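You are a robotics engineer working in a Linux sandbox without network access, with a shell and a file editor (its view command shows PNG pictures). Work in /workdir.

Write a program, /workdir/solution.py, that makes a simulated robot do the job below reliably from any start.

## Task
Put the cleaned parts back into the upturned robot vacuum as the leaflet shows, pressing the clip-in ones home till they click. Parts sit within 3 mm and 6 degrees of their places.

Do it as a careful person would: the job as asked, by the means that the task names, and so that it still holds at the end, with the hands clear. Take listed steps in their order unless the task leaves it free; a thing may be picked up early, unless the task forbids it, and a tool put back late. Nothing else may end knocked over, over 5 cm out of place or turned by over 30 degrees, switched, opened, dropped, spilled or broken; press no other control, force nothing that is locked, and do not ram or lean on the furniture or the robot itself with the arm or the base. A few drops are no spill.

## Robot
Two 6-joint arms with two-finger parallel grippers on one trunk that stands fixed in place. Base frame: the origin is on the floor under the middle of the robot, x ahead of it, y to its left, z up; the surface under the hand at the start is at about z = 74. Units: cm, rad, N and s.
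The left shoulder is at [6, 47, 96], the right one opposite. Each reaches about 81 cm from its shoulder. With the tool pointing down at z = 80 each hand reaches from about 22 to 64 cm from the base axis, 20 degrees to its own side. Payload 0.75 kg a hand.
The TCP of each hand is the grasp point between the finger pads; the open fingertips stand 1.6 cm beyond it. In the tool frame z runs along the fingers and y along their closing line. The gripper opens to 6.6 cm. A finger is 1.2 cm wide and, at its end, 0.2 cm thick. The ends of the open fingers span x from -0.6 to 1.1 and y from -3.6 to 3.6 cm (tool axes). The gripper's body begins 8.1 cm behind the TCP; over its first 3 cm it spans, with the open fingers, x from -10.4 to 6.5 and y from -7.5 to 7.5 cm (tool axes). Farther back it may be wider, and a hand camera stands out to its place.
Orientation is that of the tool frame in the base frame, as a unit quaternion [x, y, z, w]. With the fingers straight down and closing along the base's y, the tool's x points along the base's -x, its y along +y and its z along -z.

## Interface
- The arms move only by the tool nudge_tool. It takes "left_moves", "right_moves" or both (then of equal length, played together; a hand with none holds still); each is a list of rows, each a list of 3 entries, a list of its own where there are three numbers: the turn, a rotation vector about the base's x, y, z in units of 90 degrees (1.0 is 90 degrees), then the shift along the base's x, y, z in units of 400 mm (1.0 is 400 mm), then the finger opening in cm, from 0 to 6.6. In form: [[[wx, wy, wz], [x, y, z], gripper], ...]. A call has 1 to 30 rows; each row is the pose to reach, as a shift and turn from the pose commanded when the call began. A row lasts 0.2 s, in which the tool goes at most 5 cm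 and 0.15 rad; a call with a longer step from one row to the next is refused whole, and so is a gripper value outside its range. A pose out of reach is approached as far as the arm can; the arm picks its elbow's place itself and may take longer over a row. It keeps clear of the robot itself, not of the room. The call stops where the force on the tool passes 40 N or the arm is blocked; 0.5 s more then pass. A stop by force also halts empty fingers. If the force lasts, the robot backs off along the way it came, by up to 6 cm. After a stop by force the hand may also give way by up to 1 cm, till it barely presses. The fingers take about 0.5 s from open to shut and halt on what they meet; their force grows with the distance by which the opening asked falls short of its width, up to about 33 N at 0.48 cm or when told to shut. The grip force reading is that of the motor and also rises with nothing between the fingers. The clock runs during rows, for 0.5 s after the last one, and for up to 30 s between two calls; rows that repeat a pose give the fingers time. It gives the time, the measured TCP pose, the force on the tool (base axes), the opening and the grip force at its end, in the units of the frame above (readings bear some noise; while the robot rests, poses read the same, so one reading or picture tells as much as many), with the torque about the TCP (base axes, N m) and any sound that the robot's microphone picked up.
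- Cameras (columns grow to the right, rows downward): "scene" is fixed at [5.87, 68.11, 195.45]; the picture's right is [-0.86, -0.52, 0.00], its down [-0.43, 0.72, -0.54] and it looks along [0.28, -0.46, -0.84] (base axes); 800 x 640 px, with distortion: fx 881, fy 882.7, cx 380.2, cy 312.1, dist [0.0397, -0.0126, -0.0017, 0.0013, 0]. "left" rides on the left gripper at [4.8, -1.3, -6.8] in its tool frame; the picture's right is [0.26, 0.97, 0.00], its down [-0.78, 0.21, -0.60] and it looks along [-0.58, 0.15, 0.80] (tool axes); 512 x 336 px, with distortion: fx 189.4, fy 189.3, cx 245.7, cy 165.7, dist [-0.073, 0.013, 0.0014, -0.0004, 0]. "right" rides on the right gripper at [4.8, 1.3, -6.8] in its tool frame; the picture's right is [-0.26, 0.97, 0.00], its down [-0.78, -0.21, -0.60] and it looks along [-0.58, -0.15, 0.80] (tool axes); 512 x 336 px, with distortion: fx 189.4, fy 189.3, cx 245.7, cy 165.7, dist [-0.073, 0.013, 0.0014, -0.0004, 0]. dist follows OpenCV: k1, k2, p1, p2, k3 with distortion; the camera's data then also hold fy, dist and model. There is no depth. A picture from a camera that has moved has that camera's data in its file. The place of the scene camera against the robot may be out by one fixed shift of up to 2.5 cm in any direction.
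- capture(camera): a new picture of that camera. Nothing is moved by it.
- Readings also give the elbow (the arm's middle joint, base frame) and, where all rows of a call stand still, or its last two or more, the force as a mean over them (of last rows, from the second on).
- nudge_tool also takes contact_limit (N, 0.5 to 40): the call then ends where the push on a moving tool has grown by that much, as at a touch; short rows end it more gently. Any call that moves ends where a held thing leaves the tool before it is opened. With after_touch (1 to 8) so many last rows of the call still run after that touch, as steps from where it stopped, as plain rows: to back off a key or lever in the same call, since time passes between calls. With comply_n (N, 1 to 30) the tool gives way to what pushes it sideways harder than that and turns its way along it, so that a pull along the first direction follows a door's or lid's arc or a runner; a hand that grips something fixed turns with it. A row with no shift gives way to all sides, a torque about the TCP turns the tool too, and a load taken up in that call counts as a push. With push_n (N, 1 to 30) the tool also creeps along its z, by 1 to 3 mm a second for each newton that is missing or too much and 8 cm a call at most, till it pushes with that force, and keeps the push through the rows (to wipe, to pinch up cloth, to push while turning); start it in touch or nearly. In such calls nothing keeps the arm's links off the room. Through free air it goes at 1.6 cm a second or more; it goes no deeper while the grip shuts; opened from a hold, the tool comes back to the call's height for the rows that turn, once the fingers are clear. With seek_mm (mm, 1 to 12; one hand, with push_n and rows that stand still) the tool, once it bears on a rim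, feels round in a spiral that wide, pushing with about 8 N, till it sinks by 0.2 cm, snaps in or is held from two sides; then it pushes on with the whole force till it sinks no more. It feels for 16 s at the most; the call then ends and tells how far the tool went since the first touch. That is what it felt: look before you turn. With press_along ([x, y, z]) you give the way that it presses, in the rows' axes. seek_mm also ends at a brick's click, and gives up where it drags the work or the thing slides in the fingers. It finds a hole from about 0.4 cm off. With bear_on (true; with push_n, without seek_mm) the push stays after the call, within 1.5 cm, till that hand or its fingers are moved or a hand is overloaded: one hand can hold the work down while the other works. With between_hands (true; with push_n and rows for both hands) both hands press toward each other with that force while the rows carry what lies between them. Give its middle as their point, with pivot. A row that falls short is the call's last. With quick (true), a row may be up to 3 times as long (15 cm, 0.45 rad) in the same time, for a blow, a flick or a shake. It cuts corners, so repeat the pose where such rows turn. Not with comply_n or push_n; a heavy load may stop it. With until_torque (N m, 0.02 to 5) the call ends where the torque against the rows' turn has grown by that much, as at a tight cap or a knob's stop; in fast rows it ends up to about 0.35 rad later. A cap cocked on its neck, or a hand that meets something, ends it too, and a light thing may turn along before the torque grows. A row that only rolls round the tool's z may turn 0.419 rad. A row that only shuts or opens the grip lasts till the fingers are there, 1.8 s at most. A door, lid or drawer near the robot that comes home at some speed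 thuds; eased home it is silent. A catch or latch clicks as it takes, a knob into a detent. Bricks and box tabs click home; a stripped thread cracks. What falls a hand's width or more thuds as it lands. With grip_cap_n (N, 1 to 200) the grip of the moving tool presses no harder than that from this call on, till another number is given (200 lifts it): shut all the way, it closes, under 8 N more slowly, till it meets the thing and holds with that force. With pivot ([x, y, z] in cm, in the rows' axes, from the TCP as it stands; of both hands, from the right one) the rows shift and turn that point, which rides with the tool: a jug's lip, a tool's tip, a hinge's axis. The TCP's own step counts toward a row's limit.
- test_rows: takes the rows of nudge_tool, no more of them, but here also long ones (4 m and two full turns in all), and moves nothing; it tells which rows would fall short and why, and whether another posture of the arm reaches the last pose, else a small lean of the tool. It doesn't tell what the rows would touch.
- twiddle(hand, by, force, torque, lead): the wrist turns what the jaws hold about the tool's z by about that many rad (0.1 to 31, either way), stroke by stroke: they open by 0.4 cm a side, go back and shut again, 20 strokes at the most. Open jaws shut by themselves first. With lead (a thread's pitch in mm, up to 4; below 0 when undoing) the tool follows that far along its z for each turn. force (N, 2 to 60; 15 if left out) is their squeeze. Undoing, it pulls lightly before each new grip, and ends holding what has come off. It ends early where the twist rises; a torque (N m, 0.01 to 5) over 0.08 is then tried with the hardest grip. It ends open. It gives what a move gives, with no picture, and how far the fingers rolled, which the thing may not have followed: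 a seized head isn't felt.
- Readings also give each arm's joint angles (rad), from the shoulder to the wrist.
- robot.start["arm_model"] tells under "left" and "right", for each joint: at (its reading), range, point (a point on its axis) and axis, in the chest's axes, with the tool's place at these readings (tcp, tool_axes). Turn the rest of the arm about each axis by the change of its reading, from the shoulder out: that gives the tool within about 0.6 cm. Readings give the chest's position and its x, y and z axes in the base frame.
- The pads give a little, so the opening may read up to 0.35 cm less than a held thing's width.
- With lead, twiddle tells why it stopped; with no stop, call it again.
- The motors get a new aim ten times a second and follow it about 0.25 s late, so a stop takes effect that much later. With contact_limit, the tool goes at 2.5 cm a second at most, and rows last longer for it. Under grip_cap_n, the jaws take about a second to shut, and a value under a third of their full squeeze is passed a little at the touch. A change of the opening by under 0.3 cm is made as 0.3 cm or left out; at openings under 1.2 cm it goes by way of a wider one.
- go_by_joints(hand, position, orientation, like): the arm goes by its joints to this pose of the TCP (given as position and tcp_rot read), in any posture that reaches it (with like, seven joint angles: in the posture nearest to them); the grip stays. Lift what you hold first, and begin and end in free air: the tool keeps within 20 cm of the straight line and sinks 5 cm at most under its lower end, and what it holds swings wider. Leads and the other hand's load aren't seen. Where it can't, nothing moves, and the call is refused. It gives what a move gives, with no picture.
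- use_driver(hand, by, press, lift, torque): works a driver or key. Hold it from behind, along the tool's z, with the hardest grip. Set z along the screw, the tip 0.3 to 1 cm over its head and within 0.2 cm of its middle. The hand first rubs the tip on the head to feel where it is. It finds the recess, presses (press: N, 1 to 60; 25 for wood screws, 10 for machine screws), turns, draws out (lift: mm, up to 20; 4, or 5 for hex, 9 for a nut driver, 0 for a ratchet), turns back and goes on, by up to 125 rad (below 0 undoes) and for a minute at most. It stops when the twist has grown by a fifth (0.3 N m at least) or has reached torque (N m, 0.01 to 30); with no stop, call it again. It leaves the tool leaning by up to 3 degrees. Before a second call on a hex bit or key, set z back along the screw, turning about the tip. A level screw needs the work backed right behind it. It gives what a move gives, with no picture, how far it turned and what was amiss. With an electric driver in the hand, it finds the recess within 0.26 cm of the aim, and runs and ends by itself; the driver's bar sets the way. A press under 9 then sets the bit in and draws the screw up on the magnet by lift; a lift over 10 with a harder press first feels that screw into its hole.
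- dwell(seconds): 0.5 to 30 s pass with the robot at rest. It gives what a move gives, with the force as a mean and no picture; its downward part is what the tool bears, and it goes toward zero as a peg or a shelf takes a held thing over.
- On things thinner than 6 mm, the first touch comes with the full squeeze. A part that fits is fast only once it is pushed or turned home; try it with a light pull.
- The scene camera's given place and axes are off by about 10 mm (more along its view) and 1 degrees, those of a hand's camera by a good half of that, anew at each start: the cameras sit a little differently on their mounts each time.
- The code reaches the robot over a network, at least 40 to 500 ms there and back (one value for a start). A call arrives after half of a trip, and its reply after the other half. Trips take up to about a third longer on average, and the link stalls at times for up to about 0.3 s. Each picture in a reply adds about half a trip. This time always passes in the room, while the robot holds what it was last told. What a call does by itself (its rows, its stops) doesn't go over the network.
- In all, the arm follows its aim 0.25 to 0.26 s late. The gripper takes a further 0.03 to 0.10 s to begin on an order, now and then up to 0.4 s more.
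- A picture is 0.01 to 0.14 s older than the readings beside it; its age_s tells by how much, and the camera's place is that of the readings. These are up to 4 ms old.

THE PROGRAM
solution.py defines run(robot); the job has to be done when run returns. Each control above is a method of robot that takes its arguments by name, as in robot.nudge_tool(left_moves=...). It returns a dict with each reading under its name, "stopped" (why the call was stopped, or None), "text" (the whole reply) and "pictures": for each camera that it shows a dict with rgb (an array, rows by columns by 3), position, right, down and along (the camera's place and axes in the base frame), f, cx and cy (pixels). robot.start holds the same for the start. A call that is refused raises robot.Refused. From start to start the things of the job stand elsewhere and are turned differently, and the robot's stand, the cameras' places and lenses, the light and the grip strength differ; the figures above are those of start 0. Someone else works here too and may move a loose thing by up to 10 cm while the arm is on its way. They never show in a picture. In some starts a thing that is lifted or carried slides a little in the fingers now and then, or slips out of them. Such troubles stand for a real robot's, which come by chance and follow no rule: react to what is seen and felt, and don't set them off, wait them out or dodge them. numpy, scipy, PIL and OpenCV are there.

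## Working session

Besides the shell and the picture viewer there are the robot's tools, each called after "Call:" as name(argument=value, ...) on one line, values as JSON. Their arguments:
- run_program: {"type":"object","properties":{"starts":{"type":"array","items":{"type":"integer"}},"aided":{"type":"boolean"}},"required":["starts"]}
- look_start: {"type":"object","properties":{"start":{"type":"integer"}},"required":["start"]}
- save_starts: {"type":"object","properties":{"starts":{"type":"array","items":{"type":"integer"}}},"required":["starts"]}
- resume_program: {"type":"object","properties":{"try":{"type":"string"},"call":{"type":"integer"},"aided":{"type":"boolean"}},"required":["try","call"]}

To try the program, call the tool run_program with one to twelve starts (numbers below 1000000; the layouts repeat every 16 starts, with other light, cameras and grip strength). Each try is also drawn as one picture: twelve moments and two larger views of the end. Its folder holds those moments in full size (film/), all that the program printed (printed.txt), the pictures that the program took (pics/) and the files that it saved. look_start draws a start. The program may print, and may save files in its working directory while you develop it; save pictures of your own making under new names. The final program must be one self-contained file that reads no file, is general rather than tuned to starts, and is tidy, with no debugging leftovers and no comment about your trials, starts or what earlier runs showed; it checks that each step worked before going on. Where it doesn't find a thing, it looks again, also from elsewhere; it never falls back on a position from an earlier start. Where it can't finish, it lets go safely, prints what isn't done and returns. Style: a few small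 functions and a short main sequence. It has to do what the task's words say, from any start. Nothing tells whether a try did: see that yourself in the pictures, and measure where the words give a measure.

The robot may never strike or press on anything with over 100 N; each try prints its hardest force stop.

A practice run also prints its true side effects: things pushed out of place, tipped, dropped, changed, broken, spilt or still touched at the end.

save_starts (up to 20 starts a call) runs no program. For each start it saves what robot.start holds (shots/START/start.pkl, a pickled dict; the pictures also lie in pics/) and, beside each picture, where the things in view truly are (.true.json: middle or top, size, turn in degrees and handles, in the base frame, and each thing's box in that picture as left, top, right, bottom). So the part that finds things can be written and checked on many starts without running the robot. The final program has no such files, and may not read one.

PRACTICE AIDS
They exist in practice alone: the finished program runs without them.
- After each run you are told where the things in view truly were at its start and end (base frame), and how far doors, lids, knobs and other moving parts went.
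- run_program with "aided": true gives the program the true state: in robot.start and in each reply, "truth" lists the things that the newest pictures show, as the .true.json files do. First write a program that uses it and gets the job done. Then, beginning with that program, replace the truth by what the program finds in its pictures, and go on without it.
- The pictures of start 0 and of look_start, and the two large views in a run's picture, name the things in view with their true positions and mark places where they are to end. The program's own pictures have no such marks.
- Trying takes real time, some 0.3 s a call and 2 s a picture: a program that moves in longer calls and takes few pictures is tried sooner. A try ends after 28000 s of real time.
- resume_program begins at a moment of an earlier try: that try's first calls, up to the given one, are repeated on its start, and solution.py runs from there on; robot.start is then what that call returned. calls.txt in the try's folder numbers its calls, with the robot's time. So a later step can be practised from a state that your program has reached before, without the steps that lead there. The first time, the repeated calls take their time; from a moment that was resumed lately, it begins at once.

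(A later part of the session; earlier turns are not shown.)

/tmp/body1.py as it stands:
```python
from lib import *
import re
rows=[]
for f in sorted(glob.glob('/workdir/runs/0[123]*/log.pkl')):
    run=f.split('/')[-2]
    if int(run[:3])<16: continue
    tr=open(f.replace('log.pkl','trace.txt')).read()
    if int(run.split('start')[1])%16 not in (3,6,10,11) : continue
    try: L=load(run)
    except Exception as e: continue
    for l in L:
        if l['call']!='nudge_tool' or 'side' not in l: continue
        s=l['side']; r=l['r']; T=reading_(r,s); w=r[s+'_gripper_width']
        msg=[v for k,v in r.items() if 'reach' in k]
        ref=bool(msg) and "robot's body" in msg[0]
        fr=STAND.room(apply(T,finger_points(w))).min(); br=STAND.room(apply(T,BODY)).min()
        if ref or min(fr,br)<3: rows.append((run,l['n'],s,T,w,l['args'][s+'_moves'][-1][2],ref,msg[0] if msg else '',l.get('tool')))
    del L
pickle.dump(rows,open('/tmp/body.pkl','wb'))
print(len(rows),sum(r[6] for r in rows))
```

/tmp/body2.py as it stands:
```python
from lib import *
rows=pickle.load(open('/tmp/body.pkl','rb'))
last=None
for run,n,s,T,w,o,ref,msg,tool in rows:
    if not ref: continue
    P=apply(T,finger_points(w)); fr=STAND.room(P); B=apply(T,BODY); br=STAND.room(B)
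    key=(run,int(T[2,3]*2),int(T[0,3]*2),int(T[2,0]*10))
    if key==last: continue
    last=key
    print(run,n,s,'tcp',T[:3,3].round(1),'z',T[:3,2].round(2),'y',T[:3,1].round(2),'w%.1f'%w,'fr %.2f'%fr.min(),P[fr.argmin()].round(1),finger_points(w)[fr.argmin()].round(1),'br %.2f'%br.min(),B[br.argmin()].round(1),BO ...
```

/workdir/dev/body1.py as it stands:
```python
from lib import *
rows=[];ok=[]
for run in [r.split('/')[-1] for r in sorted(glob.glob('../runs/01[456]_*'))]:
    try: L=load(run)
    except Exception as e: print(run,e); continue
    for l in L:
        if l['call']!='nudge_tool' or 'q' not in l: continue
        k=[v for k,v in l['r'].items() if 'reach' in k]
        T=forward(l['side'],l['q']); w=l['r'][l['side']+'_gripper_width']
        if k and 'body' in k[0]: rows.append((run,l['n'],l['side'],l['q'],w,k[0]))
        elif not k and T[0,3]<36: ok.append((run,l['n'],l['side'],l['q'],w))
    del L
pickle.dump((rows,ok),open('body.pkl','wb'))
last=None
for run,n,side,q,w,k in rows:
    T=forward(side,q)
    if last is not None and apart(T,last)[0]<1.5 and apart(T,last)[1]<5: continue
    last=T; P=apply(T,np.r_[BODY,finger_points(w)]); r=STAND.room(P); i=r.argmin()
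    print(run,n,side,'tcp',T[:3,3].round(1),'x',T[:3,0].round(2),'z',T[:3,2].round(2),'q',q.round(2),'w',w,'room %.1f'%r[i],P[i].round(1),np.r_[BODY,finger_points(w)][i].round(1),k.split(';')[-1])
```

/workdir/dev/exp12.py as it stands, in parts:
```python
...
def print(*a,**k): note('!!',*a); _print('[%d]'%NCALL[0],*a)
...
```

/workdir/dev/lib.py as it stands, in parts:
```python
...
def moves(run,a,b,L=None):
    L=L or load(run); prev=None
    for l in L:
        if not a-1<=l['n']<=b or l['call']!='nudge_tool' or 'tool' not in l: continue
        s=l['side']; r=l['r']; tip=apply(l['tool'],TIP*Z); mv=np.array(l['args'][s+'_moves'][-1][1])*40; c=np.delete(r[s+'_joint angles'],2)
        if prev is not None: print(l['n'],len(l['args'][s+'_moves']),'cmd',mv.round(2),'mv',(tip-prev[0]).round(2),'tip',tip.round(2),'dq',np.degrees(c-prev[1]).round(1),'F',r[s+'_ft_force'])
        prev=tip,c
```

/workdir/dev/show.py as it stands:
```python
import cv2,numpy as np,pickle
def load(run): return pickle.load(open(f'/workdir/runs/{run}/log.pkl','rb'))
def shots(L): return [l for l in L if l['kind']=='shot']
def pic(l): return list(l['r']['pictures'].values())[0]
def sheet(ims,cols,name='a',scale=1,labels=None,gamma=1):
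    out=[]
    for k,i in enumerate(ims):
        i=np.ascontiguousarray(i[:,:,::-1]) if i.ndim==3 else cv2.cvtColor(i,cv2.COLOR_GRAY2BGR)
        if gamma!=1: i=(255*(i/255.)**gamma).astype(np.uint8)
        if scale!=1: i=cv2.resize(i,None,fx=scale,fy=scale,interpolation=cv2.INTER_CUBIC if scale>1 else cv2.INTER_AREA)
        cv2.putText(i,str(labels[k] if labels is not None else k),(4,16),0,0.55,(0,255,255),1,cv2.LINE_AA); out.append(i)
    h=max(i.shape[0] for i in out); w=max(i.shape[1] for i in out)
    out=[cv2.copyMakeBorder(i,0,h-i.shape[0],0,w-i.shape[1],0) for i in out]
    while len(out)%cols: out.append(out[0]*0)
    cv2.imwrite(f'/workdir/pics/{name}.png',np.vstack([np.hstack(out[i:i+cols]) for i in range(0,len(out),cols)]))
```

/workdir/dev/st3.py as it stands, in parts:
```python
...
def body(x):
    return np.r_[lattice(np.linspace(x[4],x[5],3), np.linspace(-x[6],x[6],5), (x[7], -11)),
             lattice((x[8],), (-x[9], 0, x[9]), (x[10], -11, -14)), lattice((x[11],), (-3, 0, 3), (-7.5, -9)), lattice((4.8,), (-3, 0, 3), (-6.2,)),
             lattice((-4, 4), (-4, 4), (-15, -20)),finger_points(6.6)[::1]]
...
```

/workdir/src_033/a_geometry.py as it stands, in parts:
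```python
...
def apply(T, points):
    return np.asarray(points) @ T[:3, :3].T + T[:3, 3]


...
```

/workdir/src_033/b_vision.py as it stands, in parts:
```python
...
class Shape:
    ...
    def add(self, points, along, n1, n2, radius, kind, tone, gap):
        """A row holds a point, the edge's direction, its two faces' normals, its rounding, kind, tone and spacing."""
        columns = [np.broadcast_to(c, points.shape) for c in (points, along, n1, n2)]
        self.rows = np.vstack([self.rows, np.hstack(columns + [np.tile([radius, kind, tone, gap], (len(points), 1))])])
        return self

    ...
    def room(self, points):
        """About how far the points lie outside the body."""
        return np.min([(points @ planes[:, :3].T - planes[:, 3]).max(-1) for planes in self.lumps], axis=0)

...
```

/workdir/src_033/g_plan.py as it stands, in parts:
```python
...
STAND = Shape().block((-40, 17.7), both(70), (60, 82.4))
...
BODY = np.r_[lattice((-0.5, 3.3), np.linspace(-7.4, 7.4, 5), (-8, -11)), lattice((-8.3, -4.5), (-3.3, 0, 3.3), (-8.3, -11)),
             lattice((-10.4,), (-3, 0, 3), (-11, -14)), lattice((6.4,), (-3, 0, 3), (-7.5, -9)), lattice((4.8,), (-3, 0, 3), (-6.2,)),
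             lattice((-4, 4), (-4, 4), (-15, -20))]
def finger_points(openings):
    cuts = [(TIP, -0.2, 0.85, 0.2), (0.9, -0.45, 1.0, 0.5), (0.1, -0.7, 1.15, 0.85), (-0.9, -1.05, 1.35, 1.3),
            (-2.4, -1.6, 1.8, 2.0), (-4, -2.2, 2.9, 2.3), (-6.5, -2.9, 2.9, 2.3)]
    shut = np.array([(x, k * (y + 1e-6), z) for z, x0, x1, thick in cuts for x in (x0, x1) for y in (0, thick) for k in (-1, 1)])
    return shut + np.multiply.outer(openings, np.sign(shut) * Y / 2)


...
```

Call:
run_program(starts=[166,150,179,147])

```text
start 166: the program ran to its end; ended at 470 s after 327 calls; force stops 0; side effects: none; picture: runs/034_start166/film.png
truly, at the start (base frame, cm): robot vacuum middle [39.0, 3.4, 77.9], turned -84.0 degrees; battery pack middle [23.6, 41.4, 75.0], turned 85.0 degrees; brush roller middle [23.8, -23.5, 75.4], turned -99.0 degrees; brush roller middle [31.1, -24.2, 75.4], turned -96.0 degrees; foam filter middle [38.7, -43.6, 74.6], turned -73.0 degrees; pleated filter middle [24.0, -37.6, 74.7], turned -5.0 degrees; battery cover middle [49.8, 48.8, 74.5], turned 30.0 degrees; drive wheel unit middle [26.1, 29.1, 75.6], turned -159.0 degrees; drive wheel unit middle [36.4, 27.1, 76.7], turned -62.0 degrees; swivel caster middle [36.5, 36.1, 75.7], turned 13.0 degrees; side brush middle [46.7, 32.6, 74.8], turned -138.0 degrees; side brush middle [56.1, 34.0, 74.8], turned 92.0 degrees; roller guard middle [39.7, -26.6, 75.2], turned -85.0 degrees; dust cassette middle [64.7, -14.1, 76.0], turned 39.0 degrees; cassette lid middle [68.3, -28.3, 74.5], turned 77.0 degrees; leaflet middle [69.5, 31.4, 87.3], turned -90.0 degrees
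truly, at the end (base frame, cm): robot vacuum middle [39.0, 3.4, 77.9], turned -84.0 degrees; battery pack middle [32.0, 2.6, 79.2], turned -84.0 degrees; brush roller middle [38.0, 3.3, 80.2], turned -84.0 degrees; brush roller middle [41.1, 3.6, 80.2], turned -84.0 degrees; foam filter middle [38.7, -43.6, 74.6], turned -73.0 degrees; pleated filter middle [24.0, -37.6, 74.7], turned -5.0 degrees; battery cover middle [49.8, 48.8, 74.5], turned 30.0 degrees; drive wheel unit middle [26.1, 29.1, 75.6], turned -159.0 degrees; drive wheel unit middle [36.4, 27.1, 76.7], turned -62.0 degrees; swivel caster middle [36.5, 36.1, 75.7], turned 13.0 degrees; side brush middle [46.7, 32.6, 74.8], turned -138.0 degrees; roller guard middle [39.7, -26.6, 75.2], turned -85.0 degrees; dust cassette middle [64.7, -14.1, 76.0], turned 39.0 degrees; cassette lid middle [68.3, -28.3, 74.5], turned 77.0 degrees; leaflet middle [69.5, 31.4, 87.3], turned -90.0 degrees
[115] the fingers met something above the battery pack
[209] a part is no longer in the fingers

start 150: the program ran to its end; ended at 488 s after 286 calls; force stops 0; side effects: none; picture: runs/034_start150/film.png
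truly, at the start (base frame, cm): robot vacuum middle [39.0, 3.4, 77.9], turned -84.0 degrees; battery pack middle [23.6, 41.4, 75.0], turned 85.0 degrees; brush roller middle [23.8, -23.5, 75.4], turned -99.0 degrees; brush roller middle [31.1, -24.2, 75.4], turned -96.0 degrees; foam filter middle [38.7, -43.6, 74.6], turned -73.0 degrees; pleated filter middle [24.0, -37.6, 74.7], turned -5.0 degrees; battery cover middle [49.8, 48.8, 74.5], turned 30.0 degrees; drive wheel unit middle [26.1, 29.1, 75.6], turned -159.0 degrees; drive wheel unit middle [36.4, 27.1, 76.7], turned -62.0 degrees; swivel caster middle [36.5, 36.1, 75.7], turned 13.0 degrees; side brush middle [46.7, 32.6, 74.8], turned -138.0 degrees; side brush middle [56.1, 34.0, 74.8], turned 92.0 degrees; roller guard middle [39.7, -26.6, 75.2], turned -85.0 degrees; dust cassette middle [64.7, -14.1, 76.0], turned 39.0 degrees; cassette lid middle [68.3, -28.3, 74.5], turned 77.0 degrees
truly, at the end (base frame, cm): robot vacuum middle [39.0, 3.4, 77.9], turned -84.0 degrees; battery pack middle [32.1, 2.7, 79.2], turned -84.0 degrees; brush roller middle [37.9, 3.3, 80.2], turned -83.0 degrees; brush roller middle [41.0, 3.8, 80.2], turned -84.0 degrees; foam filter middle [38.7, -43.6, 74.6], turned -73.0 degrees; pleated filter middle [24.0, -37.6, 74.7], turned -5.0 degrees; battery cover middle [49.8, 48.8, 74.5], turned 30.0 degrees; drive wheel unit middle [26.1, 29.1, 75.6], turned -159.0 degrees; drive wheel unit middle [36.4, 27.1, 76.7], turned -62.0 degrees; swivel caster middle [36.5, 36.1, 75.7], turned 13.0 degrees; side brush middle [46.7, 32.6, 74.8], turned -138.0 degrees; roller guard middle [39.7, -26.6, 75.2], turned -85.0 degrees; dust cassette middle [64.7, -14.1, 76.0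], turned 39.0 degrees; cassette lid middle [68.3, -28.3, 74.5], turned 77.0 degrees; leaflet middle [69.5, 31.4, 87.3], turned -90.0 degrees
[114] the fingers met something above the battery pack

start 179: the program ran to its end; ended at 513 s after 287 calls; force stops 0; side effects: none; picture: runs/034_start179/film.png
truly, at the start (base frame, cm): robot vacuum middle [40.8, -12.5, 77.9], turned -90.0 degrees; battery pack middle [29.5, 9.7, 75.0], turned -57.0 degrees; brush roller middle [23.2, -37.3, 75.4], turned 95.0 degrees; brush roller middle [29.6, -42.2, 75.4], turned -91.0 degrees; foam filter middle [23.6, -49.1, 74.6], turned 78.0 degrees; pleated filter middle [26.7, -60.6, 74.7], turned -123.0 degrees; battery cover middle [39.5, 38.1, 74.5], turned 119.0 degrees; drive wheel unit middle [40.3, 13.3, 75.6], turned 126.0 degrees; drive wheel unit middle [26.3, 22.4, 75.6], turned -131.0 degrees; swivel caster middle [22.0, 7.4, 75.7], turned -42.0 degrees; side brush middle [51.4, 9.1, 74.8], turned -61.0 degrees; side brush middle [53.4, 26.9, 74.8], turned 80.0 degrees; roller guard middle [42.7, -43.7, 75.2], turned -98.0 degrees; dust cassette middle [57.3, -43.4, 76.0], turned 150.0 degrees; cassette lid middle [46.4, -60.3, 74.5], turned -31.0 degrees
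truly, at the end (base frame, cm): robot vacuum middle [40.8, -12.5, 77.9], turned -90.0 degrees; battery pack middle [33.8, -12.6, 79.2], turned -89.0 degrees; brush roller middle [39.7, -12.6, 80.2], turned -90.0 degrees; brush roller middle [42.9, -12.5, 80.2], turned -89.0 degrees; foam filter middle [23.6, -49.1, 74.6], turned 78.0 degrees; pleated filter middle [26.7, -60.6, 74.7], turned -123.0 degrees; battery cover middle [39.5, 38.1, 74.5], turned 119.0 degrees; drive wheel unit middle [40.3, 13.3, 75.6], turned 126.0 degrees; drive wheel unit middle [26.3, 22.4, 75.6], turned -131.0 degrees; swivel caster middle [22.0, 7.4, 75.7], turned -42.0 degrees; side brush middle [51.4, 9.1, 74.8], turned -61.0 degrees; side brush middle [53.4, 26.9, 74.8], turned 80.0 degrees; roller guard middle [42.7, -43.7, 75.2], turned -98.0 degrees; dust cassette middle [57.3, -43.4, 76.0], turned 150.0 degrees; cassette lid middle [46.4, -60.3, 74.5], turned -31.0 degrees
[232] the fingers met something above the red roller

start 147: the program ran to its end; ended at 493 s after 284 calls; force stops 0; side effects: none; picture: runs/034_start147/film.png
truly, at the start (base frame, cm): robot vacuum middle [40.8, -12.5, 77.9], turned -90.0 degrees; battery pack middle [29.5, 9.7, 75.0], turned -57.0 degrees; brush roller middle [23.2, -37.3, 75.4], turned 95.0 degrees; brush roller middle [29.6, -42.2, 75.4], turned -91.0 degrees; foam filter middle [23.6, -49.1, 74.6], turned 78.0 degrees; pleated filter middle [26.7, -60.6, 74.7], turned -123.0 degrees; battery cover middle [39.5, 38.1, 74.5], turned 119.0 degrees; drive wheel unit middle [40.3, 13.3, 75.6], turned 126.0 degrees; drive wheel unit middle [26.3, 22.4, 75.6], turned -131.0 degrees; swivel caster middle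 [22.0, 7.4, 75.7], turned -42.0 degrees; side brush middle [51.4, 9.1, 74.8], turned -61.0 degrees; side brush middle [53.4, 26.9, 74.8], turned 80.0 degrees; roller guard middle [42.7, -43.7, 75.2], turned -98.0 degrees; dust cassette middle [57.3, -43.4, 76.0], turned 150.0 degrees; cassette lid middle [46.4, -60.3, 74.5], turned -31.0 degrees
truly, at the end (base frame, cm): robot vacuum middle [40.8, -12.5, 77.9], turned -90.0 degrees; battery pack middle [33.9, -12.6, 79.2], turned -89.0 degrees; brush roller middle [39.6, -12.5, 80.2], turned -90.0 degrees; brush roller middle [43.0, -12.5, 80.2], turned -89.0 degrees; foam filter middle [23.6, -49.1, 74.6], turned 78.0 degrees; pleated filter middle [26.7, -60.6, 74.7], turned -123.0 degrees; battery cover middle [39.5, 38.1, 74.5], turned 119.0 degrees; drive wheel unit middle [40.3, 13.3, 75.6], turned 126.0 degrees; drive wheel unit middle [26.3, 22.4, 75.6], turned -131.0 degrees; swivel caster middle [22.0, 7.4, 75.7], turned -42.0 degrees; side brush middle [51.4, 9.1, 74.8], turned -61.0 degrees; side brush middle [53.4, 26.9, 74.8], turned 80.0 degrees; roller guard middle [42.7, -43.7, 75.2], turned -98.0 degrees; dust cassette middle [57.3, -43.4, 76.0], turned 150.0 degrees; cassette lid middle [46.4, -60.3, 74.5], turned -31.0 degrees
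[226] the fingers met something above the red roller
```

```bash
cd /workdir; sed -n 1,40p runs/034_start166/trace.txt | cut -c1-170; grep -n -B14 -A26 "met something" runs/034_start179/trace.txt | cut -c1-170; cd dev; python3 -c "
from lib import *
moves('034_start166',105,128)
moves('034_start179',222,245)"
```

```text
[93] survey n41 deck [39.26 3.27 81.01] -83.7
[97] choose_route n0 battery pack left w3.8 tilt 20/20 turn 0 from [24. 41.] to [32. 2.]
[107] approach n7 [-0. 0.02 0.09] rot [ 0.1 0.1 -0.6]
[110] STOP None [('left hand out of reach, approached as far as the arm can', "row 1 (row 1: the arm would meet the robot's body; short by 0.4 cm and 0.0 rad)")]
[111] STOP None [('left hand out of reach, approached as far as the arm can', "row 1 (row 1: the arm would meet the robot's body; short by 0.4 cm and 0.0 rad)")]
[112] STOP None [('left hand out of reach, approached as far as the arm can', "row 1 (row 1: the arm would meet the robot's body; short by 0.3 cm and 0.0 rad)")]
[113] STOP None [('left hand out of reach, approached as far as the arm can', "row 1 (row 1: the arm would meet the robot's body; short by 0.4 cm and 0.0 rad)")]
[114] STOP None [('left hand out of reach, approached as far as the arm can', "row 1 (row 1: the arm would meet the robot's body; short by 0.4 cm and 0.0 rad)")]
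[115] lower n8 above 0.89 off [-0.21 0.18] rot [ 0.4 0.4 -0.1] F [ 1.4 -1. -4.1]
[115] !! the fingers met something above the battery pack
[118] choose_route n0 battery pack left w3.8 tilt -10/-10 turn 0 from [24. 41.] to [32. 2.]
[123] STOP None [('left hand out of reach, approached as far as the arm can', "row 1 (row 1: the arm would meet the robot's body; short by 0.4 cm and 0.0 rad)")]
[124] STOP None [('left hand out of reach, approached as far as the arm can', "row 4 (row 4: the arm would meet the robot's body; short by 0.6 cm and 0.017 rad)")]
[127] STOP None [('left hand out of reach, approached as far as the arm can', "row 1 (row 1: the arm would meet the robot's body; short by 0.4 cm and 0.0 rad)")]
[128] STOP None [('left hand out of reach, approached as far as the arm can', "row 5 (row 5: the arm would meet the robot's body; short by 0.8 cm and 0.0 rad)")]
[131] STOP None [('left hand out of reach, approached as far as the arm can', "row 1 (row 1: the arm would meet the robot's body; short by 0.4 cm and 0.0 rad)")]
[132] STOP None [('left hand out of reach, approached as far as the arm can', "row 5 (row 5: the arm would meet the robot's body; short by 0.4 cm and 0.0 rad)")]
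[138] approach n17 [ 0. -0.03 0.13] rot [0.4 0.7 0.3]
[141] STOP None [('left hand out of reach, approached as far as the arm can', "row 1 (row 1: the arm would meet the robot's body; short by 0.8 cm and 0.0 rad)")]
[142] STOP None [('left hand out of reach, approached as far as the arm can', "row 1 (row 1: the arm would meet the robot's body; short by 1.0 cm and 0.0 rad)")]
[149] lower n11 above 0.06 off [ 0.15 -0.08] rot [0.3 0.6 0.2] F [-0.7 0.7 2.3]
[152] check n0 q1.05 w3.74 held [-0.06 0.04 0.04] [0.8 0.1 -0.2]
[155] check n0 q1.04 w3.74 held [-0.06 0.04 0.04] [0.8 0.1 -0.2]
[155] find_deck_again n0 q0.78 a257 d [0. 0. 0.] | rel [-0.39 -0.34 3.89] [-1.4 1.8 -0.3]
[168] approach n13 [0.03 0.05 0.01] rot [-0.3 0. 0.2]
[171] lower n3 above 0.05 off [-0.06 -0.02] rot [-0.3 -0. 0.3] F [ 1.5 -0.6 0.8]
[172] check n0 q1.04 w3.74 held [-0.06 0.04 0.04] [0.8 0.1 -0.2]
[172] find_deck_again n0 q0.75 a215 d [-0.01 -0. 0.01] | rel [0.03 -0.06 2.05] [-0.0 -0.4 0.4]
[183] approach n6 [-0.03 0.1 -0.04] rot [-0.1 0.1 0.4]
[187] lower n4 above 0.89 off [ 0.05 -0.06] rot [-0.4 -0.2 0.5] F [ 2.9 -3.1 6.6]
[188] press n13 HOME clicked False
[192] choose_route n0 green roller right w2.6 tilt -5/-5 turn 0 from [ 31. -24.] to [41. 4.]
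[200] approach n6 [-0.05 -0.05 0.09] rot [-0.1 -0.1 0.6]
[207] lower n7 above 0.03 off [-0.06 0.05] rot [-0. 0.1 0.4] F [ 1. -0.5 1.1]
[209] !! a part is no longer in the fingers
[211] choose_route n0 green roller right w2.6 tilt -5/-5 turn 0 from [ 31. -23.] to [41. 4.]
[219] approach n6 [-0.03 -0.01 0.12] rot [0. 0.3 0.2]
[226] lower n7 above 0.05 off [ 0.03 -0.07] rot [0. 0.6 0.4] F [0.6 1.3 2.4]
[229] check n0 q0.90 w2.55 held [0.0 0.03 0.04] [0.6 -0.2 0.1]
[232] check n0 q0.86 w2.55 held [0.0 0.03 0.04] [0.6 -0.2 0.1]
22-[190] lower n5 above -0.07 off [ 0.01 -0.01] rot [-0.3 0. -0.4] F [4.1 5.9 0.1]
23-[191] check n0 q0.91 w2.57 held [0.01 0.02 0.01] [0.1 -0.2 -0.4]
24-[191] find_deck_again n0 q0.75 a205 d [ 0.01 0.03 -0.03] | rel [-0.0 -0.03 1.41] [-0.1 -0.3 -0.4]
25-[203] approach n6 [-0.07 -0.04 -0. ] rot [-0.2 -0.2 0. ]
26-[207] lower n4 above 0.76 off [ 0.01 -0.05] rot [-0.2 -0.3 -0.1] F [-2.7 -3.3 6. ]
27-[208] press n14 HOME clicked False
28-[211] choose_route n0 red roller right w2.6 tilt 15/15 turn 0 from [ 24. -37.] to [ 40. -13.]
29-[220] approach n7 [-0.02 0.03 0.06] rot [-0.2 -0. -0.1]
30-[227] STOP None [('right hand out of reach, approached as far as the arm can', "row 1 (row 1: the arm would meet the robot's body; short by 0.3 cm and 0.0 rad)")]
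31-[228] STOP None [('right hand out of reach, approached as far as the arm can', "row 1 (row 1: the arm would meet the robot's body; short by 0.3 cm and 0.0 rad)")]
32-[229] STOP None [('right hand out of reach, approached as far as the arm can', "row 1 (row 1: the arm would meet the robot's body; short by 0.3 cm and 0.0 rad)")]
33-[230] STOP None [('right hand out of reach, approached as far as the arm can', "row 1 (row 1: the arm would meet the robot's body; short by 0.3 cm and 0.0 rad)")]
34-[231] STOP None [('right hand out of reach, approached as far as the arm can', "row 1 (row 1: the arm would meet the robot's body; short by 0.3 cm and 0.0 rad)")]
35-[232] lower n12 above 0.45 off [-0.12 -0.07] rot [-0.5 0.3 -0.7] F [ 1.3 0.4 -3.6]
36:[232] !! the fingers met something above the red roller
37-[234] choose_route n0 red roller right w2.6 tilt -10/-10 turn 0 from [ 24. -37.] to [ 40. -13.]
38-[238] STOP None [('right hand out of reach, approached as far as the arm can', "row 5 (row 5: the arm would meet the robot's body; short by 0.4 cm and 0.0 rad)")]
39-[244] approach n7 [0.01 0.09 0.13] rot [-0.5 0.6 -0.1]
40-[252] lower n8 above -0.06 off [ 0.04 -0.04] rot [-0.2 0.3 0.3] F [ 0.7 -0.2 1.9]
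41-[255] check n0 q1.03 w2.57 held [0.03 0.02 -0.06] [0.2 0.4 0.5]
42-[259] check n0 q0.86 w2.57 held [0.03 0.02 -0.06] [0.2 0.4 0.5]
43-[259] find_deck_again n0 q0.73 a220 d [-0.01 -0.07 -0. ] | rel [0.15 -0.17 3.7] [-1.8 -1.6 0.3]
44-[265] approach n6 [0.01 0. 0.11] rot [-0. -0. -0.2]
45-[269] lower n4 above 0.04 off [ 0.02 -0.03] rot [-0.2 0.2 -0. ] F [-2.6 -1.1 1. ]
46-[270] check n0 q0.78 w2.57 held [0.03 0.02 -0.06] [0.2 0.4 0.5]
47-[270] find_deck_again n0 q0.64 a206 d [-0. 0.01 0.02] | rel [0.03 -0.0 1.49] [-0.4 -0.4 -0.1]
48-[280] approach n6 [-0.04 -0.07 0.1 ] rot [ 0.2 -0.2 0.1]
49-[284] lower n4 above 0.76 off [ 0.01 -0.01] rot [ 0.2 -0.3 0.1] F [-2. -1.5 7.9]
50-[285] press n12 HOME clicked False
51-[287] END cpu 13.946521986 MB 292
105 2 cmd [-0.06 -0.07 -0.31] mv [-0.06 -0.1  -0.37] tip [23.88 41.02 76.55] dq [ 0.3  0.9  0.  -0.4 -0.7  0.9] F [1.1, -0.2, 2.0]
106 2 cmd [-0.02  0.   -0.12] mv [-0.07 -0.03 -0.08] tip [23.8  40.99 76.47] dq [ 0.1  0.2  0.   0.  -0.1  0.2] F [-0.1, 1.0, 2.6]
107 2 cmd [ 0.13  0.17 -0.07] mv [ 0.09  0.01 -0.07] tip [23.9 41.  76.4] dq [-0.1  0.2  0.1 -0.4 -0.4  0. ] F [-0.4, -0.8, 2.4]
108 2 cmd [-0.03 -0.02 -0.36] mv [ 0.06 -0.02 -0.33] tip [23.96 40.99 76.07] dq [ 0.   0.8  0.  -0.8 -0.8  0.7] F [1.0, -1.4, 2.0]
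109 2 cmd [-0.02 -0.09 -0.34] mv [-0.07  0.04 -0.24] tip [23.89 41.03 75.84] dq [ 0.   0.6  0.  -0.3 -0.5  0.7] F [0.4, -0.5, 1.8]
110 2 cmd [-0.07  0.   -0.36] mv [-0.01  0.01 -0.  ] tip [23.88 41.04 75.84] dq [0. 0. 0. 0. 0. 0.] F [-0.3, 0.1, 3.1]
111 2 cmd [ 0.   -0.   -0.35] mv [-0.01  0.01 -0.  ] tip [23.87 41.05 75.84] dq [0. 0. 0. 0. 0. 0.] F [0.8, -0.8, 2.5]
112 2 cmd [ 0.    0.   -0.35] mv [-0.01  0.   -0.01] tip [23.86 41.05 75.83] dq [0. 0. 0. 0. 0. 0.] F [1.3, -1.2, 1.9]
113 2 cmd [ 0.    0.   -0.35] mv [ 0.    0.01 -0.  ] tip [23.86 41.06 75.83] dq [0. 0. 0. 0. 0. 0.] F [0.0, -0.2, 2.3]
114 2 cmd [ 0.    0.   -0.35] mv [-0.01  0.01  0.  ] tip [23.84 41.07 75.83] dq [0.  0.1 0.1 0.  0.  0. ] F [0.5, -0.4, 1.5]
115 2 cmd [0.  0.  0.6] mv [-0.15  0.1   0.3 ] tip [23.69 41.17 76.12] dq [ 0.  -0.8  0.   1.   1.1 -0.7] F [1.4, -1.0, -4.1]
117 2 cmd [-0.01 -0.   -0.3 ] mv [ 1.53 -0.5   9.89] tip [25.23 40.67 86.01] dq [-19.5 -18.9 -10.4  29.5  24.7  32.1] F [0.7, 0.3, 1.1]
120 9 cmd [-0.4   0.17 -8.71] mv [-0.81  1.18 -6.34] tip [24.42 41.85 79.67] dq [  8.7   6.4  11.2 -16.1 -21.9 123.8] F [1.9, 0.6, 2.3]
122 6 cmd [-0.42  0.34 -1.51] mv [-0.28  0.16 -1.44] tip [24.14 42.   78.23] dq [-1.6  1.8  2.6 -0.4 -6.7 -0.1] F [1.4, 0.1, 2.2]
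123 2 cmd [-0.06 -0.1  -0.4 ] mv [-0.01  0.01 -0.02] tip [24.13 42.01 78.21] dq [0.  0.  0.1 0.  0.  0. ] F [0.2, 0.8, 2.3]
124 6 cmd [-0.55  0.29 -0.36] mv [-0.15  0.52  0.7 ] tip [23.98 42.54 78.91] dq [-0.6 -2.3  0.4 -0.3  1.8 -0.7] F [0.7, 0.4, 2.0]
125 2 cmd [ 0.15 -0.37 -0.49] mv [-0.05 -0.23 -0.62] tip [23.93 42.31 78.29] dq [ 0.7  1.9 -0.1 -0.7 -1.3  1.1] F [0.1, 1.9, 3.1]
126 2 cmd [-0.03 -0.18 -0.41] mv [ 0.07 -0.21 -0.31] tip [24.   42.1  77.99] dq [ 0.6  1.1 -0.1 -0.5 -0.9  0.9] F [1.9, 1.7, 3.5]
127 2 cmd [ 0.01 -0.17 -0.39] mv [-0.   -0.01 -0.02] tip [24.   42.09 77.97] dq [0.  0.  0.  0.  0.  0.1] F [1.1, 2.5, 3.9]
128 6 cmd [-0.43  0.23 -0.12] mv [-0.09  0.2   0.62] tip [23.91 42.29 78.58] dq [-1.1 -1.8 -0.2  1.9  1.9 -2. ] F [1.0, -0.3, 2.6]
222 2 cmd [ 0.    0.08 -0.34] mv [-0.04 -0.01 -0.32] tip [ 23.76 -40.5   76.7 ] dq [ 0.   0.9  0.  -0.4 -0.7  0.7] F [-1.0, -0.7, 3.6]
223 2 cmd [-0.02  0.02 -0.36] mv [ 0.02  0.03 -0.41] tip [ 23.78 -40.47  76.29] dq [ 0.   1.   0.  -0.7 -1.   1.1] F [1.0, -0.2, 1.9]
224 2 cmd [ 0.04  0.02 -0.34] mv [-0.   -0.02 -0.29] tip [ 23.78 -40.49  76.  ] dq [ 0.   0.8  0.  -0.5 -0.7  0.4] F [-1.2, 0.2, 2.5]
225 2 cmd [-0.01  0.02 -0.36] mv [-0.05 -0.04 -0.38] tip [ 23.73 -40.53  75.61] dq [ 0.   1.1  0.  -0.7 -0.8  0.8] F [-1.2, -1.2, 2.3]
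226 2 cmd [-0.1  -0.03 -0.38] mv [ 0.02  0.06 -0.13] tip [ 23.75 -40.47  75.48] dq [ 0.   0.4  0.  -0.2 -0.3  0.6] F [-0.7, -1.5, 2.5]
227 2 cmd [ 0.02 -0.05 -0.33] mv [ 0.  0. -0.] tip [ 23.75 -40.47  75.48] dq [ 0.   0.   0.   0.  -0.1  0. ] F [-1.2, -0.9, 1.5]
228 2 cmd [ 0.    0.   -0.32] mv [ 0.    0.01 -0.  ] tip [ 23.75 -40.46  75.48] dq [ 0.   0.  -0.1  0.   0.   0. ] F [-0.3, -0.8, 2.6]
229 2 cmd [ 0.    0.   -0.32] mv [-0.    0.   -0.01] tip [ 23.75 -40.46  75.47] dq [0. 0. 0. 0. 0. 0.] F [-0.6, -1.5, 2.5]
230 2 cmd [ 0.    0.   -0.32] mv [0. 0. 0.] tip [ 23.75 -40.46  75.47] dq [0. 0. 0. 0. 0. 0.] F [0.1, -0.8, 3.5]
231 2 cmd [ 0.    0.   -0.32] mv [0.01 0.01 0.  ] tip [ 23.76 -40.45  75.47] dq [0. 0. 0. 0. 0. 0.] F [0.2, -1.2, 2.5]
232 2 cmd [ 0.  -0.   0.6] mv [-0.09 -0.1   0.37] tip [ 23.67 -40.55  75.85] dq [ 0.  -1.   0.   0.9  1.3 -0.7] F [1.3, 0.4, -3.6]
233 20 cmd [ 0.88  3.87 10.66] mv [ 0.75  4.19 10.89] tip [ 24.41 -36.35  86.73] dq [ -5.5 -16.6 -14.3  26.3  31.   36.3] F [0.1, -0.3, 1.6]
236 11 cmd [-0.39  0.43 -8.43] mv [-0.43  1.98 -6.63] tip [ 23.99 -34.37  80.11] dq [ 13.9  10.3   6.  -13.  -18.7 137.5] F [0.9, 1.0, 2.9]
238 6 cmd [-0.44 -0.43 -1.04] mv [-0.46 -0.61 -0.66] tip [ 23.53 -34.98  79.45] dq [-1.5 -0.7  2.7  0.8 -3.7 -1.7] F [-0.2, -1.2, 1.9]
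239 2 cmd [-0.42 -0.05 -0.71] mv [-0.27  0.03 -0.66] tip [ 23.26 -34.94  78.79] dq [ 0.6  1.1  0.8 -0.5 -2.1  1.2] F [1.8, 0.5, 0.9]
240 2 cmd [ 0.43  0.66 -0.23] mv [-0.08  0.24 -0.44] tip [ 23.19 -34.7   78.35] dq [ 0.5  1.6 -0.6  0.   0.   0.4] F [-2.3, -2.9, 1.4]
241 2 cmd [ 0.07  0.21 -0.4 ] mv [ 0.07  0.21 -0.4 ] tip [ 23.26 -34.49  77.94] dq [ 0.3  1.1 -0.3 -0.1 -0.8  0.5] F [-2.2, -2.8, 1.4]
242 2 cmd [ 0.02  0.11 -0.29] mv [ 0.03  0.04 -0.28] tip [ 23.28 -34.45  77.66] dq [ 0.   0.7  0.  -0.2 -0.7  0.2] F [-2.4, -2.3, 1.6]
243 2 cmd [-0.09  0.04 -0.17] mv [-0.03  0.1  -0.13] tip [ 23.25 -34.35  77.53] dq [ 0.2  0.4 -0.1  0.  -0.2  0.4] F [-1.9, -2.3, 1.5]
244 2 cmd [-0.01 -0.   -0.1 ] mv [ 0.04  0.12 -0.05] tip [ 23.29 -34.23  77.48] dq [ 0.2  0.1 -0.1  0.  -0.3  0.2] F [-0.6, -2.4, 2.0]
245 2 cmd [ 0.33 -0.03 -0.28] mv [ 0.12 -0.04 -0.35] tip [ 23.4  -34.26  77.13] dq [-0.3  0.9 -0.1 -0.4 -0.6  0. ] F [-3.5, -1.9, 1.5]
```

```bash
cd /workdir/dev; PYTHONPATH=.:$PYTHONPATH python3 /tmp/body1.py; PYTHONPATH=.:$PYTHONPATH python3 /tmp/body2.py | grep "^034"; cat > /tmp/body3.py <<'E'
from lib import *
rows=pickle.load(open('/tmp/body.pkl','rb'))
# allowed poses closest to the stand
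ok=[r for r in rows if not r[6]]
out=[]
for run,n,s,T,w,o,ref,msg,tool in ok:
    P=apply(T,finger_points(w)); fr=STAND.room(P); B=apply(T,BODY); br=STAND.room(B); Po=apply(T,finger_points(6.6)); fo=STAND.room(Po)
    out.append((fr.min(),fo.min(),br.min(),run,n,T,w,finger_points(w)[fr.argmin()],BODY[br.argmin()],B[br.argmin()]))
for key in (0,1,2):
    print('by',key); seen=set()
    for o in sorted(out,key=lambda o:o[key]):
        k=(int(o[3].split('start')[1])%16,int(o[5][1,3]/3),int(o[5][2,0]*5),round(o[6]))
        if k in seen: continue
        seen.add(k); print('%.2f %.2f %.2f'%o[:3],o[3],o[4],o[5][:3,3].round(1),'z',o[5][:3,2].round(2),'y',o[5][:3,1].round(2),'w',o[6],o[7].round(1),o[8].round(1),o[9].round(1))
        if len(seen)>9: break
E
PYTHONPATH=.:$PYTHONPATH python3 /tmp/body3.py
```

```text
1683 425
034_start147 220 right tcp [ 23.4 -40.2  77.2] z [ 0.02 -0.27 -0.96] y [-1.   -0.09  0.  ] w3.5 fr 1.27 [ 19.  -36.1  82.7] [-2.9  4.1 -6.5] br 1.51 [ 19.2 -30.4  82.9] [-8.3  3.3 -8.3] short by 1.0 cm 
034_start147 232 right tcp [ 23.4 -34.8  81.1] z [ 0.01 -0.18 -0.98] y [ 1.    0.1  -0.01] w3.5 fr 1.73 [ 19.4 -32.9  83.2] [ 1.8 -3.8 -2.4] br 3.95 [ 19.8 -29.2  86.4] [ 4.8 -3.  -6.2] short by 0.6 cm 
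034_start150 109 left tcp [23.9 40.8 77.4] z [ 0.04  0.36 -0.93] y [ 0.99 -0.11 -0.  ] w4.7 fr 1.06 [18.8 36.3 82.5] [-2.9 -4.7 -6.5] br 1.71 [19.4 27.6 84. ] [-10.4  -3.  -11. ] short by 0.4 cm 
034_start150 121 left tcp [24.  42.4 80.5] z [ 0.02  0.19 -0.98] y [-0.99  0.1   0.  ] w4.7 fr 1.47 [19.  39.3 83.9] [ 2.9  4.7 -4. ] br 2.41 [16.5 42.1 88.5] [-0.5  7.4 -8. ] short by 0.7 cm 
034_start150 126 left tcp [24.  41.7 78.8] z [ 0.01  0.19 -0.98] y [-0.99  0.1   0.01] w4.7 fr 1.34 [19.  38.6 82.2] [ 2.9  4.7 -4. ] br 2.59 [20.3 34.3 84.9] [ 6.4  3.  -7.5] short by 0.9 cm 
034_start150 131 left tcp [24.2 41.5 77.7] z [ 0.02  0.19 -0.98] y [-0.99  0.11  0.  ] w4.7 fr 1.49 [19.2 37.9 83.5] [ 2.9  4.7 -6.5] br 2.54 [20.1 37.2 84.9] [ 3.3  3.7 -8. ] short by 0.7 cm 
034_start150 133 left tcp [24.2 41.5 77.3] z [ 0.02  0.19 -0.98] y [-0.99  0.1   0.  ] w4.7 fr 1.42 [19.1 38.  83.2] [ 2.9  4.7 -6.5] br 2.18 [16.3 37.6 84.6] [ 3.3  7.4 -8. ] short by 0.4 cm 
034_start166 110 left tcp [24.  40.8 77.5] z [ 0.04  0.37 -0.93] y [ 0.99 -0.12 -0.  ] w4.7 fr 1.04 [18.7 36.3 82.5] [-2.9 -4.7 -6.5] br 1.65 [19.4 27.5 83.9] [-10.4  -3.  -11. ] short by 0.4 cm 
034_start166 123 left tcp [24.  42.1 79.8] z [ 0.01  0.19 -0.98] y [-0.99  0.11  0.01] w4.7 fr 1.35 [19.  39.  83.3] [ 2.9  4.7 -4. ] br 2.65 [16.7 41.9 87.9] [-0.5  7.4 -8. ] short by 0.4 cm 
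034_start166 124 left tcp [23.9 42.6 80.6] z [ 0.01  0.19 -0.98] y [-0.99  0.11  0.01] w4.7 fr 1.55 [18.9 39.5 83.9] [ 2.9  4.7 -4. ] br 2.25 [16.5 42.4 88.6] [-0.5  7.4 -8. ] short by 0.6 cm 
034_start166 127 left tcp [23.9 42.1 79.6] z [ 0.01  0.2  -0.98] y [-0.99  0.12  0.01] w4.7 fr 1.19 [18.9 39.1 83. ] [ 2.9  4.7 -4. ] br 2.52 [16.5 41.9 87.6] [-0.5  7.4 -8. ] short by 0.4 cm 
034_start166 128 left tcp [23.8 42.4 80.2] z [ 0.    0.19 -0.98] y [-0.99  0.1   0.02] w4.7 fr 1.28 [18.9 39.2 83.7] [ 2.9  4.7 -4. ] br 2.41 [16.5 42.1 88.3] [-0.5  7.4 -8. ] short by 0.8 cm 
034_start166 131 left tcp [23.8 42.1 79.5] z [-0.    0.19 -0.98] y [-0.99  0.11  0.02] w4.7 fr 1.18 [18.9 39.  83. ] [ 2.9  4.7 -4. ] br 2.57 [16.5 41.8 87.6] [-0.5  7.4 -8. ] short by 0.4 cm 
034_start166 132 left tcp [23.9 42.4 80.4] z [ 0.01  0.19 -0.98] y [-0.99  0.11  0.01] w4.7 fr 1.45 [18.9 39.3 83.8] [ 2.9  4.7 -4. ] br 2.41 [16.5 42.1 88.5] [-0.5  7.4 -8. ] short by 0.4 cm 
034_start166 141 left tcp [24.  41.6 77.6] z [ 0.    0.19 -0.98] y [-0.99  0.11  0.02] w4.7 fr 1.39 [19.1 38.  83.5] [ 2.9  4.7 -6.5] br 2.43 [20.  37.2 84.8] [ 3.3  3.7 -8. ] short by 0.8 cm 
034_start179 227 right tcp [ 23.4 -40.1  77.1] z [ 0.02 -0.27 -0.96] y [-1.   -0.09  0.01] w3.5 fr 1.34 [ 19.  -35.9  82.5] [-2.9  4.1 -6.5] br 1.59 [ 19.3 -30.2  82.8] [-8.3  3.3 -8.3] short by 0.3 cm 
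034_start179 238 right tcp [ 23.2 -34.8  81. ] z [ 0.   -0.18 -0.98] y [ 1.    0.1  -0.01] w3.5 fr 1.59 [ 19.3 -32.9  83.1] [ 1.8 -3.8 -2.4] br 3.91 [ 19.7 -29.2  86.3] [ 4.8 -3.  -6.2] short by 0.4 cm 
by 0
0.30 -0.81 1.51 016_start3 373 [ 22.7 -34.4  77. ] z [-0.01 -0.23 -0.97] y [ 1.    0.08 -0.03] w 4.37 [ 2.9 -4.5 -4. ] [ 6.4 -3.  -7.5] [ 19.2 -26.8  83. ]
0.31 -0.76 1.46 030_start147 316 [ 22.8 -34.3  76.6] z [ 0.01 -0.2  -0.98] y [ 1.    0.1  -0.01] w 4.4 [ 2.9 -4.5 -6.5] [ 6.4 -3.  -7.5] [ 19.2 -26.9  82.8]
0.35 -0.15 1.77 016_start6 138 [23.5 40.2 77.4] z [ 0.02  0.28 -0.96] y [-0.99  0.11  0.01] w 5.59 [ 2.9  5.1 -4. ] [ 3.3  3.7 -8. ] [19.3 35.2 84.2]
0.42 0.40 5.12 016_start3 886 [21.8  7.4 80.1] z [-0.15  0.1  -0.98] y [-0.65 -0.76  0.02] w 4.88 [-1.6  4.4 -2.4] [ 3.3  7.4 -8. ] [20.5 -1.1 87.5]
0.43 0.08 1.57 016_start6 114 [23.7 41.  77.8] z [ 0.03  0.37 -0.93] y [ 0.99 -0.11 -0.01] w 5.59 [-2.9 -5.1 -6.5] [-8.3 -3.3 -8.3] [19.3 30.6 82.4]
0.45 -0.15 1.45 016_start3 941 [22.7  6.6 76.6] z [-0.19  0.15 -0.97] y [ 0.7   0.72 -0.03] w 4.88 [ 2.9 -4.7 -4. ] [ 4.8 -3.  -6.2] [18.5  6.8 83.9]
0.45 -1.82 0.72 024_start10 1593 [21.6 11.1 77.1] z [ 0.04 -0.01 -1.  ] y [0.92 0.39 0.03] w 0.0 [ 2.9 -2.3 -4. ] [ 4.8 -3.  -6.2] [16.7 14.4 83.1]
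0.46 0.44 4.37 016_start3 346 [ 22.8 -34.1  81.7] z [ 0.   -0.21 -0.98] y [ 1.    0.1  -0.02] w 6.55 [ 1.4 -4.6 -0.9] [ 4.8 -3.  -6.2] [ 19.4 -28.4  86.8]
0.49 -0.27 2.47 016_start6 549 [ 22.6 -17.6  77.2] z [-0.15 -0.32 -0.94] y [-0.96  0.26  0.06] w 4.4 [ 2.9  4.5 -4. ] [ 4.8  3.  -6.2] [ 19.5 -19.2  84.9]
0.58 0.57 2.54 030_start150 99 [23.8 41.  81.2] z [ 0.02  0.36 -0.93] y [ 0.99 -0.11 -0.02] w 6.59 [-1.6 -5.3 -2.4] [ 3.3 -7.4 -8. ] [16.6 42.  90. ]
by 1
0.45 -1.82 0.72 024_start10 1593 [21.6 11.1 77.1] z [ 0.04 -0.01 -1.  ] y [0.92 0.39 0.03] w 0.0 [ 2.9 -2.3 -4. ] [ 4.8 -3.  -6.2] [16.7 14.4 83.1]
1.13 -0.88 1.42 016_start3 374 [ 22.6 -34.3  77. ] z [-0.01 -0.23 -0.97] y [ 1.    0.09 -0.03] w 2.57 [ 2.9 -3.6 -4. ] [ 6.4 -3.  -7.5] [ 19.1 -26.7  83. ]
0.30 -0.81 1.51 016_start3 373 [ 22.7 -34.4  77. ] z [-0.01 -0.23 -0.97] y [ 1.    0.08 -0.03] w 4.37 [ 2.9 -4.5 -4. ] [ 6.4 -3.  -7.5] [ 19.2 -26.8  83. ]
0.31 -0.76 1.46 030_start147 316 [ 22.8 -34.3  76.6] z [ 0.01 -0.2  -0.98] y [ 1.    0.1  -0.01] w 4.4 [ 2.9 -4.5 -6.5] [ 6.4 -3.  -7.5] [ 19.2 -26.9  82.8]
1.32 -0.67 1.54 033_start179 310 [ 22.9 -34.2  76.7] z [ 0.01 -0.18 -0.98] y [ 0.99  0.1  -0.01] w 2.57 [ 2.9 -3.6 -6.5] [ 6.4 -3.  -7.5] [ 19.2 -26.8  83. ]
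1.08 -0.38 1.38 034_start147 226 [ 23.1 -40.5  77.4] z [ 0.01 -0.28 -0.96] y [-1.   -0.08  0.01] w 3.5 [-2.9  4.1 -6.5] [-8.3  3.3 -8.3] [ 19.1 -30.5  83.1]
0.56 -0.36 2.19 016_start6 552 [ 22.7 -17.5  77. ] z [-0.14 -0.31 -0.94] y [-0.97  0.25  0.06] w 4.4 [ 2.9  4.5 -4. ] [ 4.8  3.  -6.2] [ 19.6 -19.2  84.6]
0.80 -0.31 1.88 030_start150 302 [ 23.2 -26.9  76.8] z [-0.01  0.01 -1.  ] y [-0.99  0.13  0.02] w 4.37 [ 2.9  4.5 -4. ] [ 6.4  3.  -7.5] [ 19.6 -33.   84.3]
0.67 -0.30 1.35 016_start3 341 [ 23.3 -40.   78.2] z [ 0.04 -0.43 -0.9 ] y [-1.   -0.09  0.  ] w 4.37 [-2.9  4.5 -6.5] [-8.3  3.3 -8.3] [ 19.1 -29.3  82.1]
0.77 -0.29 1.52 016_start6 566 [ 23.7 -15.1  77.6] z [ 0.03  0.17 -0.98] y [-0.96  0.27  0.02] w 4.4 [ 2.9  4.5 -4. ] [ 6.4  3.  -7.5] [ 18.9 -21.7  83.9]
by 2
0.53 -1.73 0.65 025_start10 1503 [21.6 11.1 77.1] z [ 0.04 -0.01 -1.  ] y [0.92 0.39 0.03] w 0.0 [ 2.9 -2.3 -4. ] [ 4.8 -3.  -6.2] [16.8 14.4 83.1]
9.24 9.21 0.97 016_start3 1308 [34.1 -4.4 88.7] z [ 0.94 -0.02 -0.33] y [-0.02 -1.   -0.01] w 4.8 [-2.9  4.7 -6.5] [-10.4   3.  -14. ] [17.4 -7.  83.4]
3.95 2.70 1.00 031_start154 943 [25.3  7.2 75.4] z [ 0.01  0.05 -1.  ] y [ 0.38 -0.92 -0.04] w 0.0 [-2.9 -2.3 -6.5] [-8.3  0.  -8.3] [17.5  3.6 83.4]
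4.42 2.52 1.16 016_start3 1664 [27.1  7.9 76.3] z [ 0.1   0.14 -0.99] y [-0.84  0.55 -0.  ] w 2.07 [ 2.9  3.3 -6.5] [ 3.3  7.4 -8. ] [18.4  8.  83.6]
3.62 2.54 1.17 016_start3 1663 [27.1  8.  76.3] z [ 0.1   0.15 -0.98] y [-0.84  0.55 -0.  ] w 4.02 [ 2.9  4.3 -6.5] [ 3.3  7.4 -8. ] [18.4  8.1 83.6]
0.71 -0.29 1.20 016_start6 568 [ 23.7 -15.2  76.9] z [ 0.03  0.17 -0.98] y [-0.96  0.27  0.02] w 4.4 [ 2.9  4.5 -6.5] [ 6.4  3.  -7.5] [ 18.9 -21.8  83.2]
0.67 -0.30 1.35 016_start3 341 [ 23.3 -40.   78.2] z [ 0.04 -0.43 -0.9 ] y [-1.   -0.09  0.  ] w 4.37 [-2.9  4.5 -6.5] [-8.3  3.3 -8.3] [ 19.1 -29.3  82.1]
1.08 -0.38 1.38 034_start147 226 [ 23.1 -40.5  77.4] z [ 0.01 -0.28 -0.96] y [-1.   -0.08  0.01] w 3.5 [-2.9  4.1 -6.5] [-8.3  3.3 -8.3] [ 19.1 -30.5  83.1]
1.09 -0.18 1.38 016_start3 942 [22.6  6.6 76.5] z [-0.19  0.16 -0.97] y [ 0.7   0.72 -0.02] w 2.96 [ 2.9 -3.8 -4. ] [ 4.8 -3.  -6.2] [18.4  6.8 83.8]
1.78 -0.11 1.40 016_start6 571 [ 23.8 -15.2  76.6] z [ 0.02  0.18 -0.98] y [-0.96  0.26  0.02] w 2.55 [ 2.9  3.6 -6.5] [ 6.4  3.  -7.5] [ 19.1 -21.8  82.9]
```

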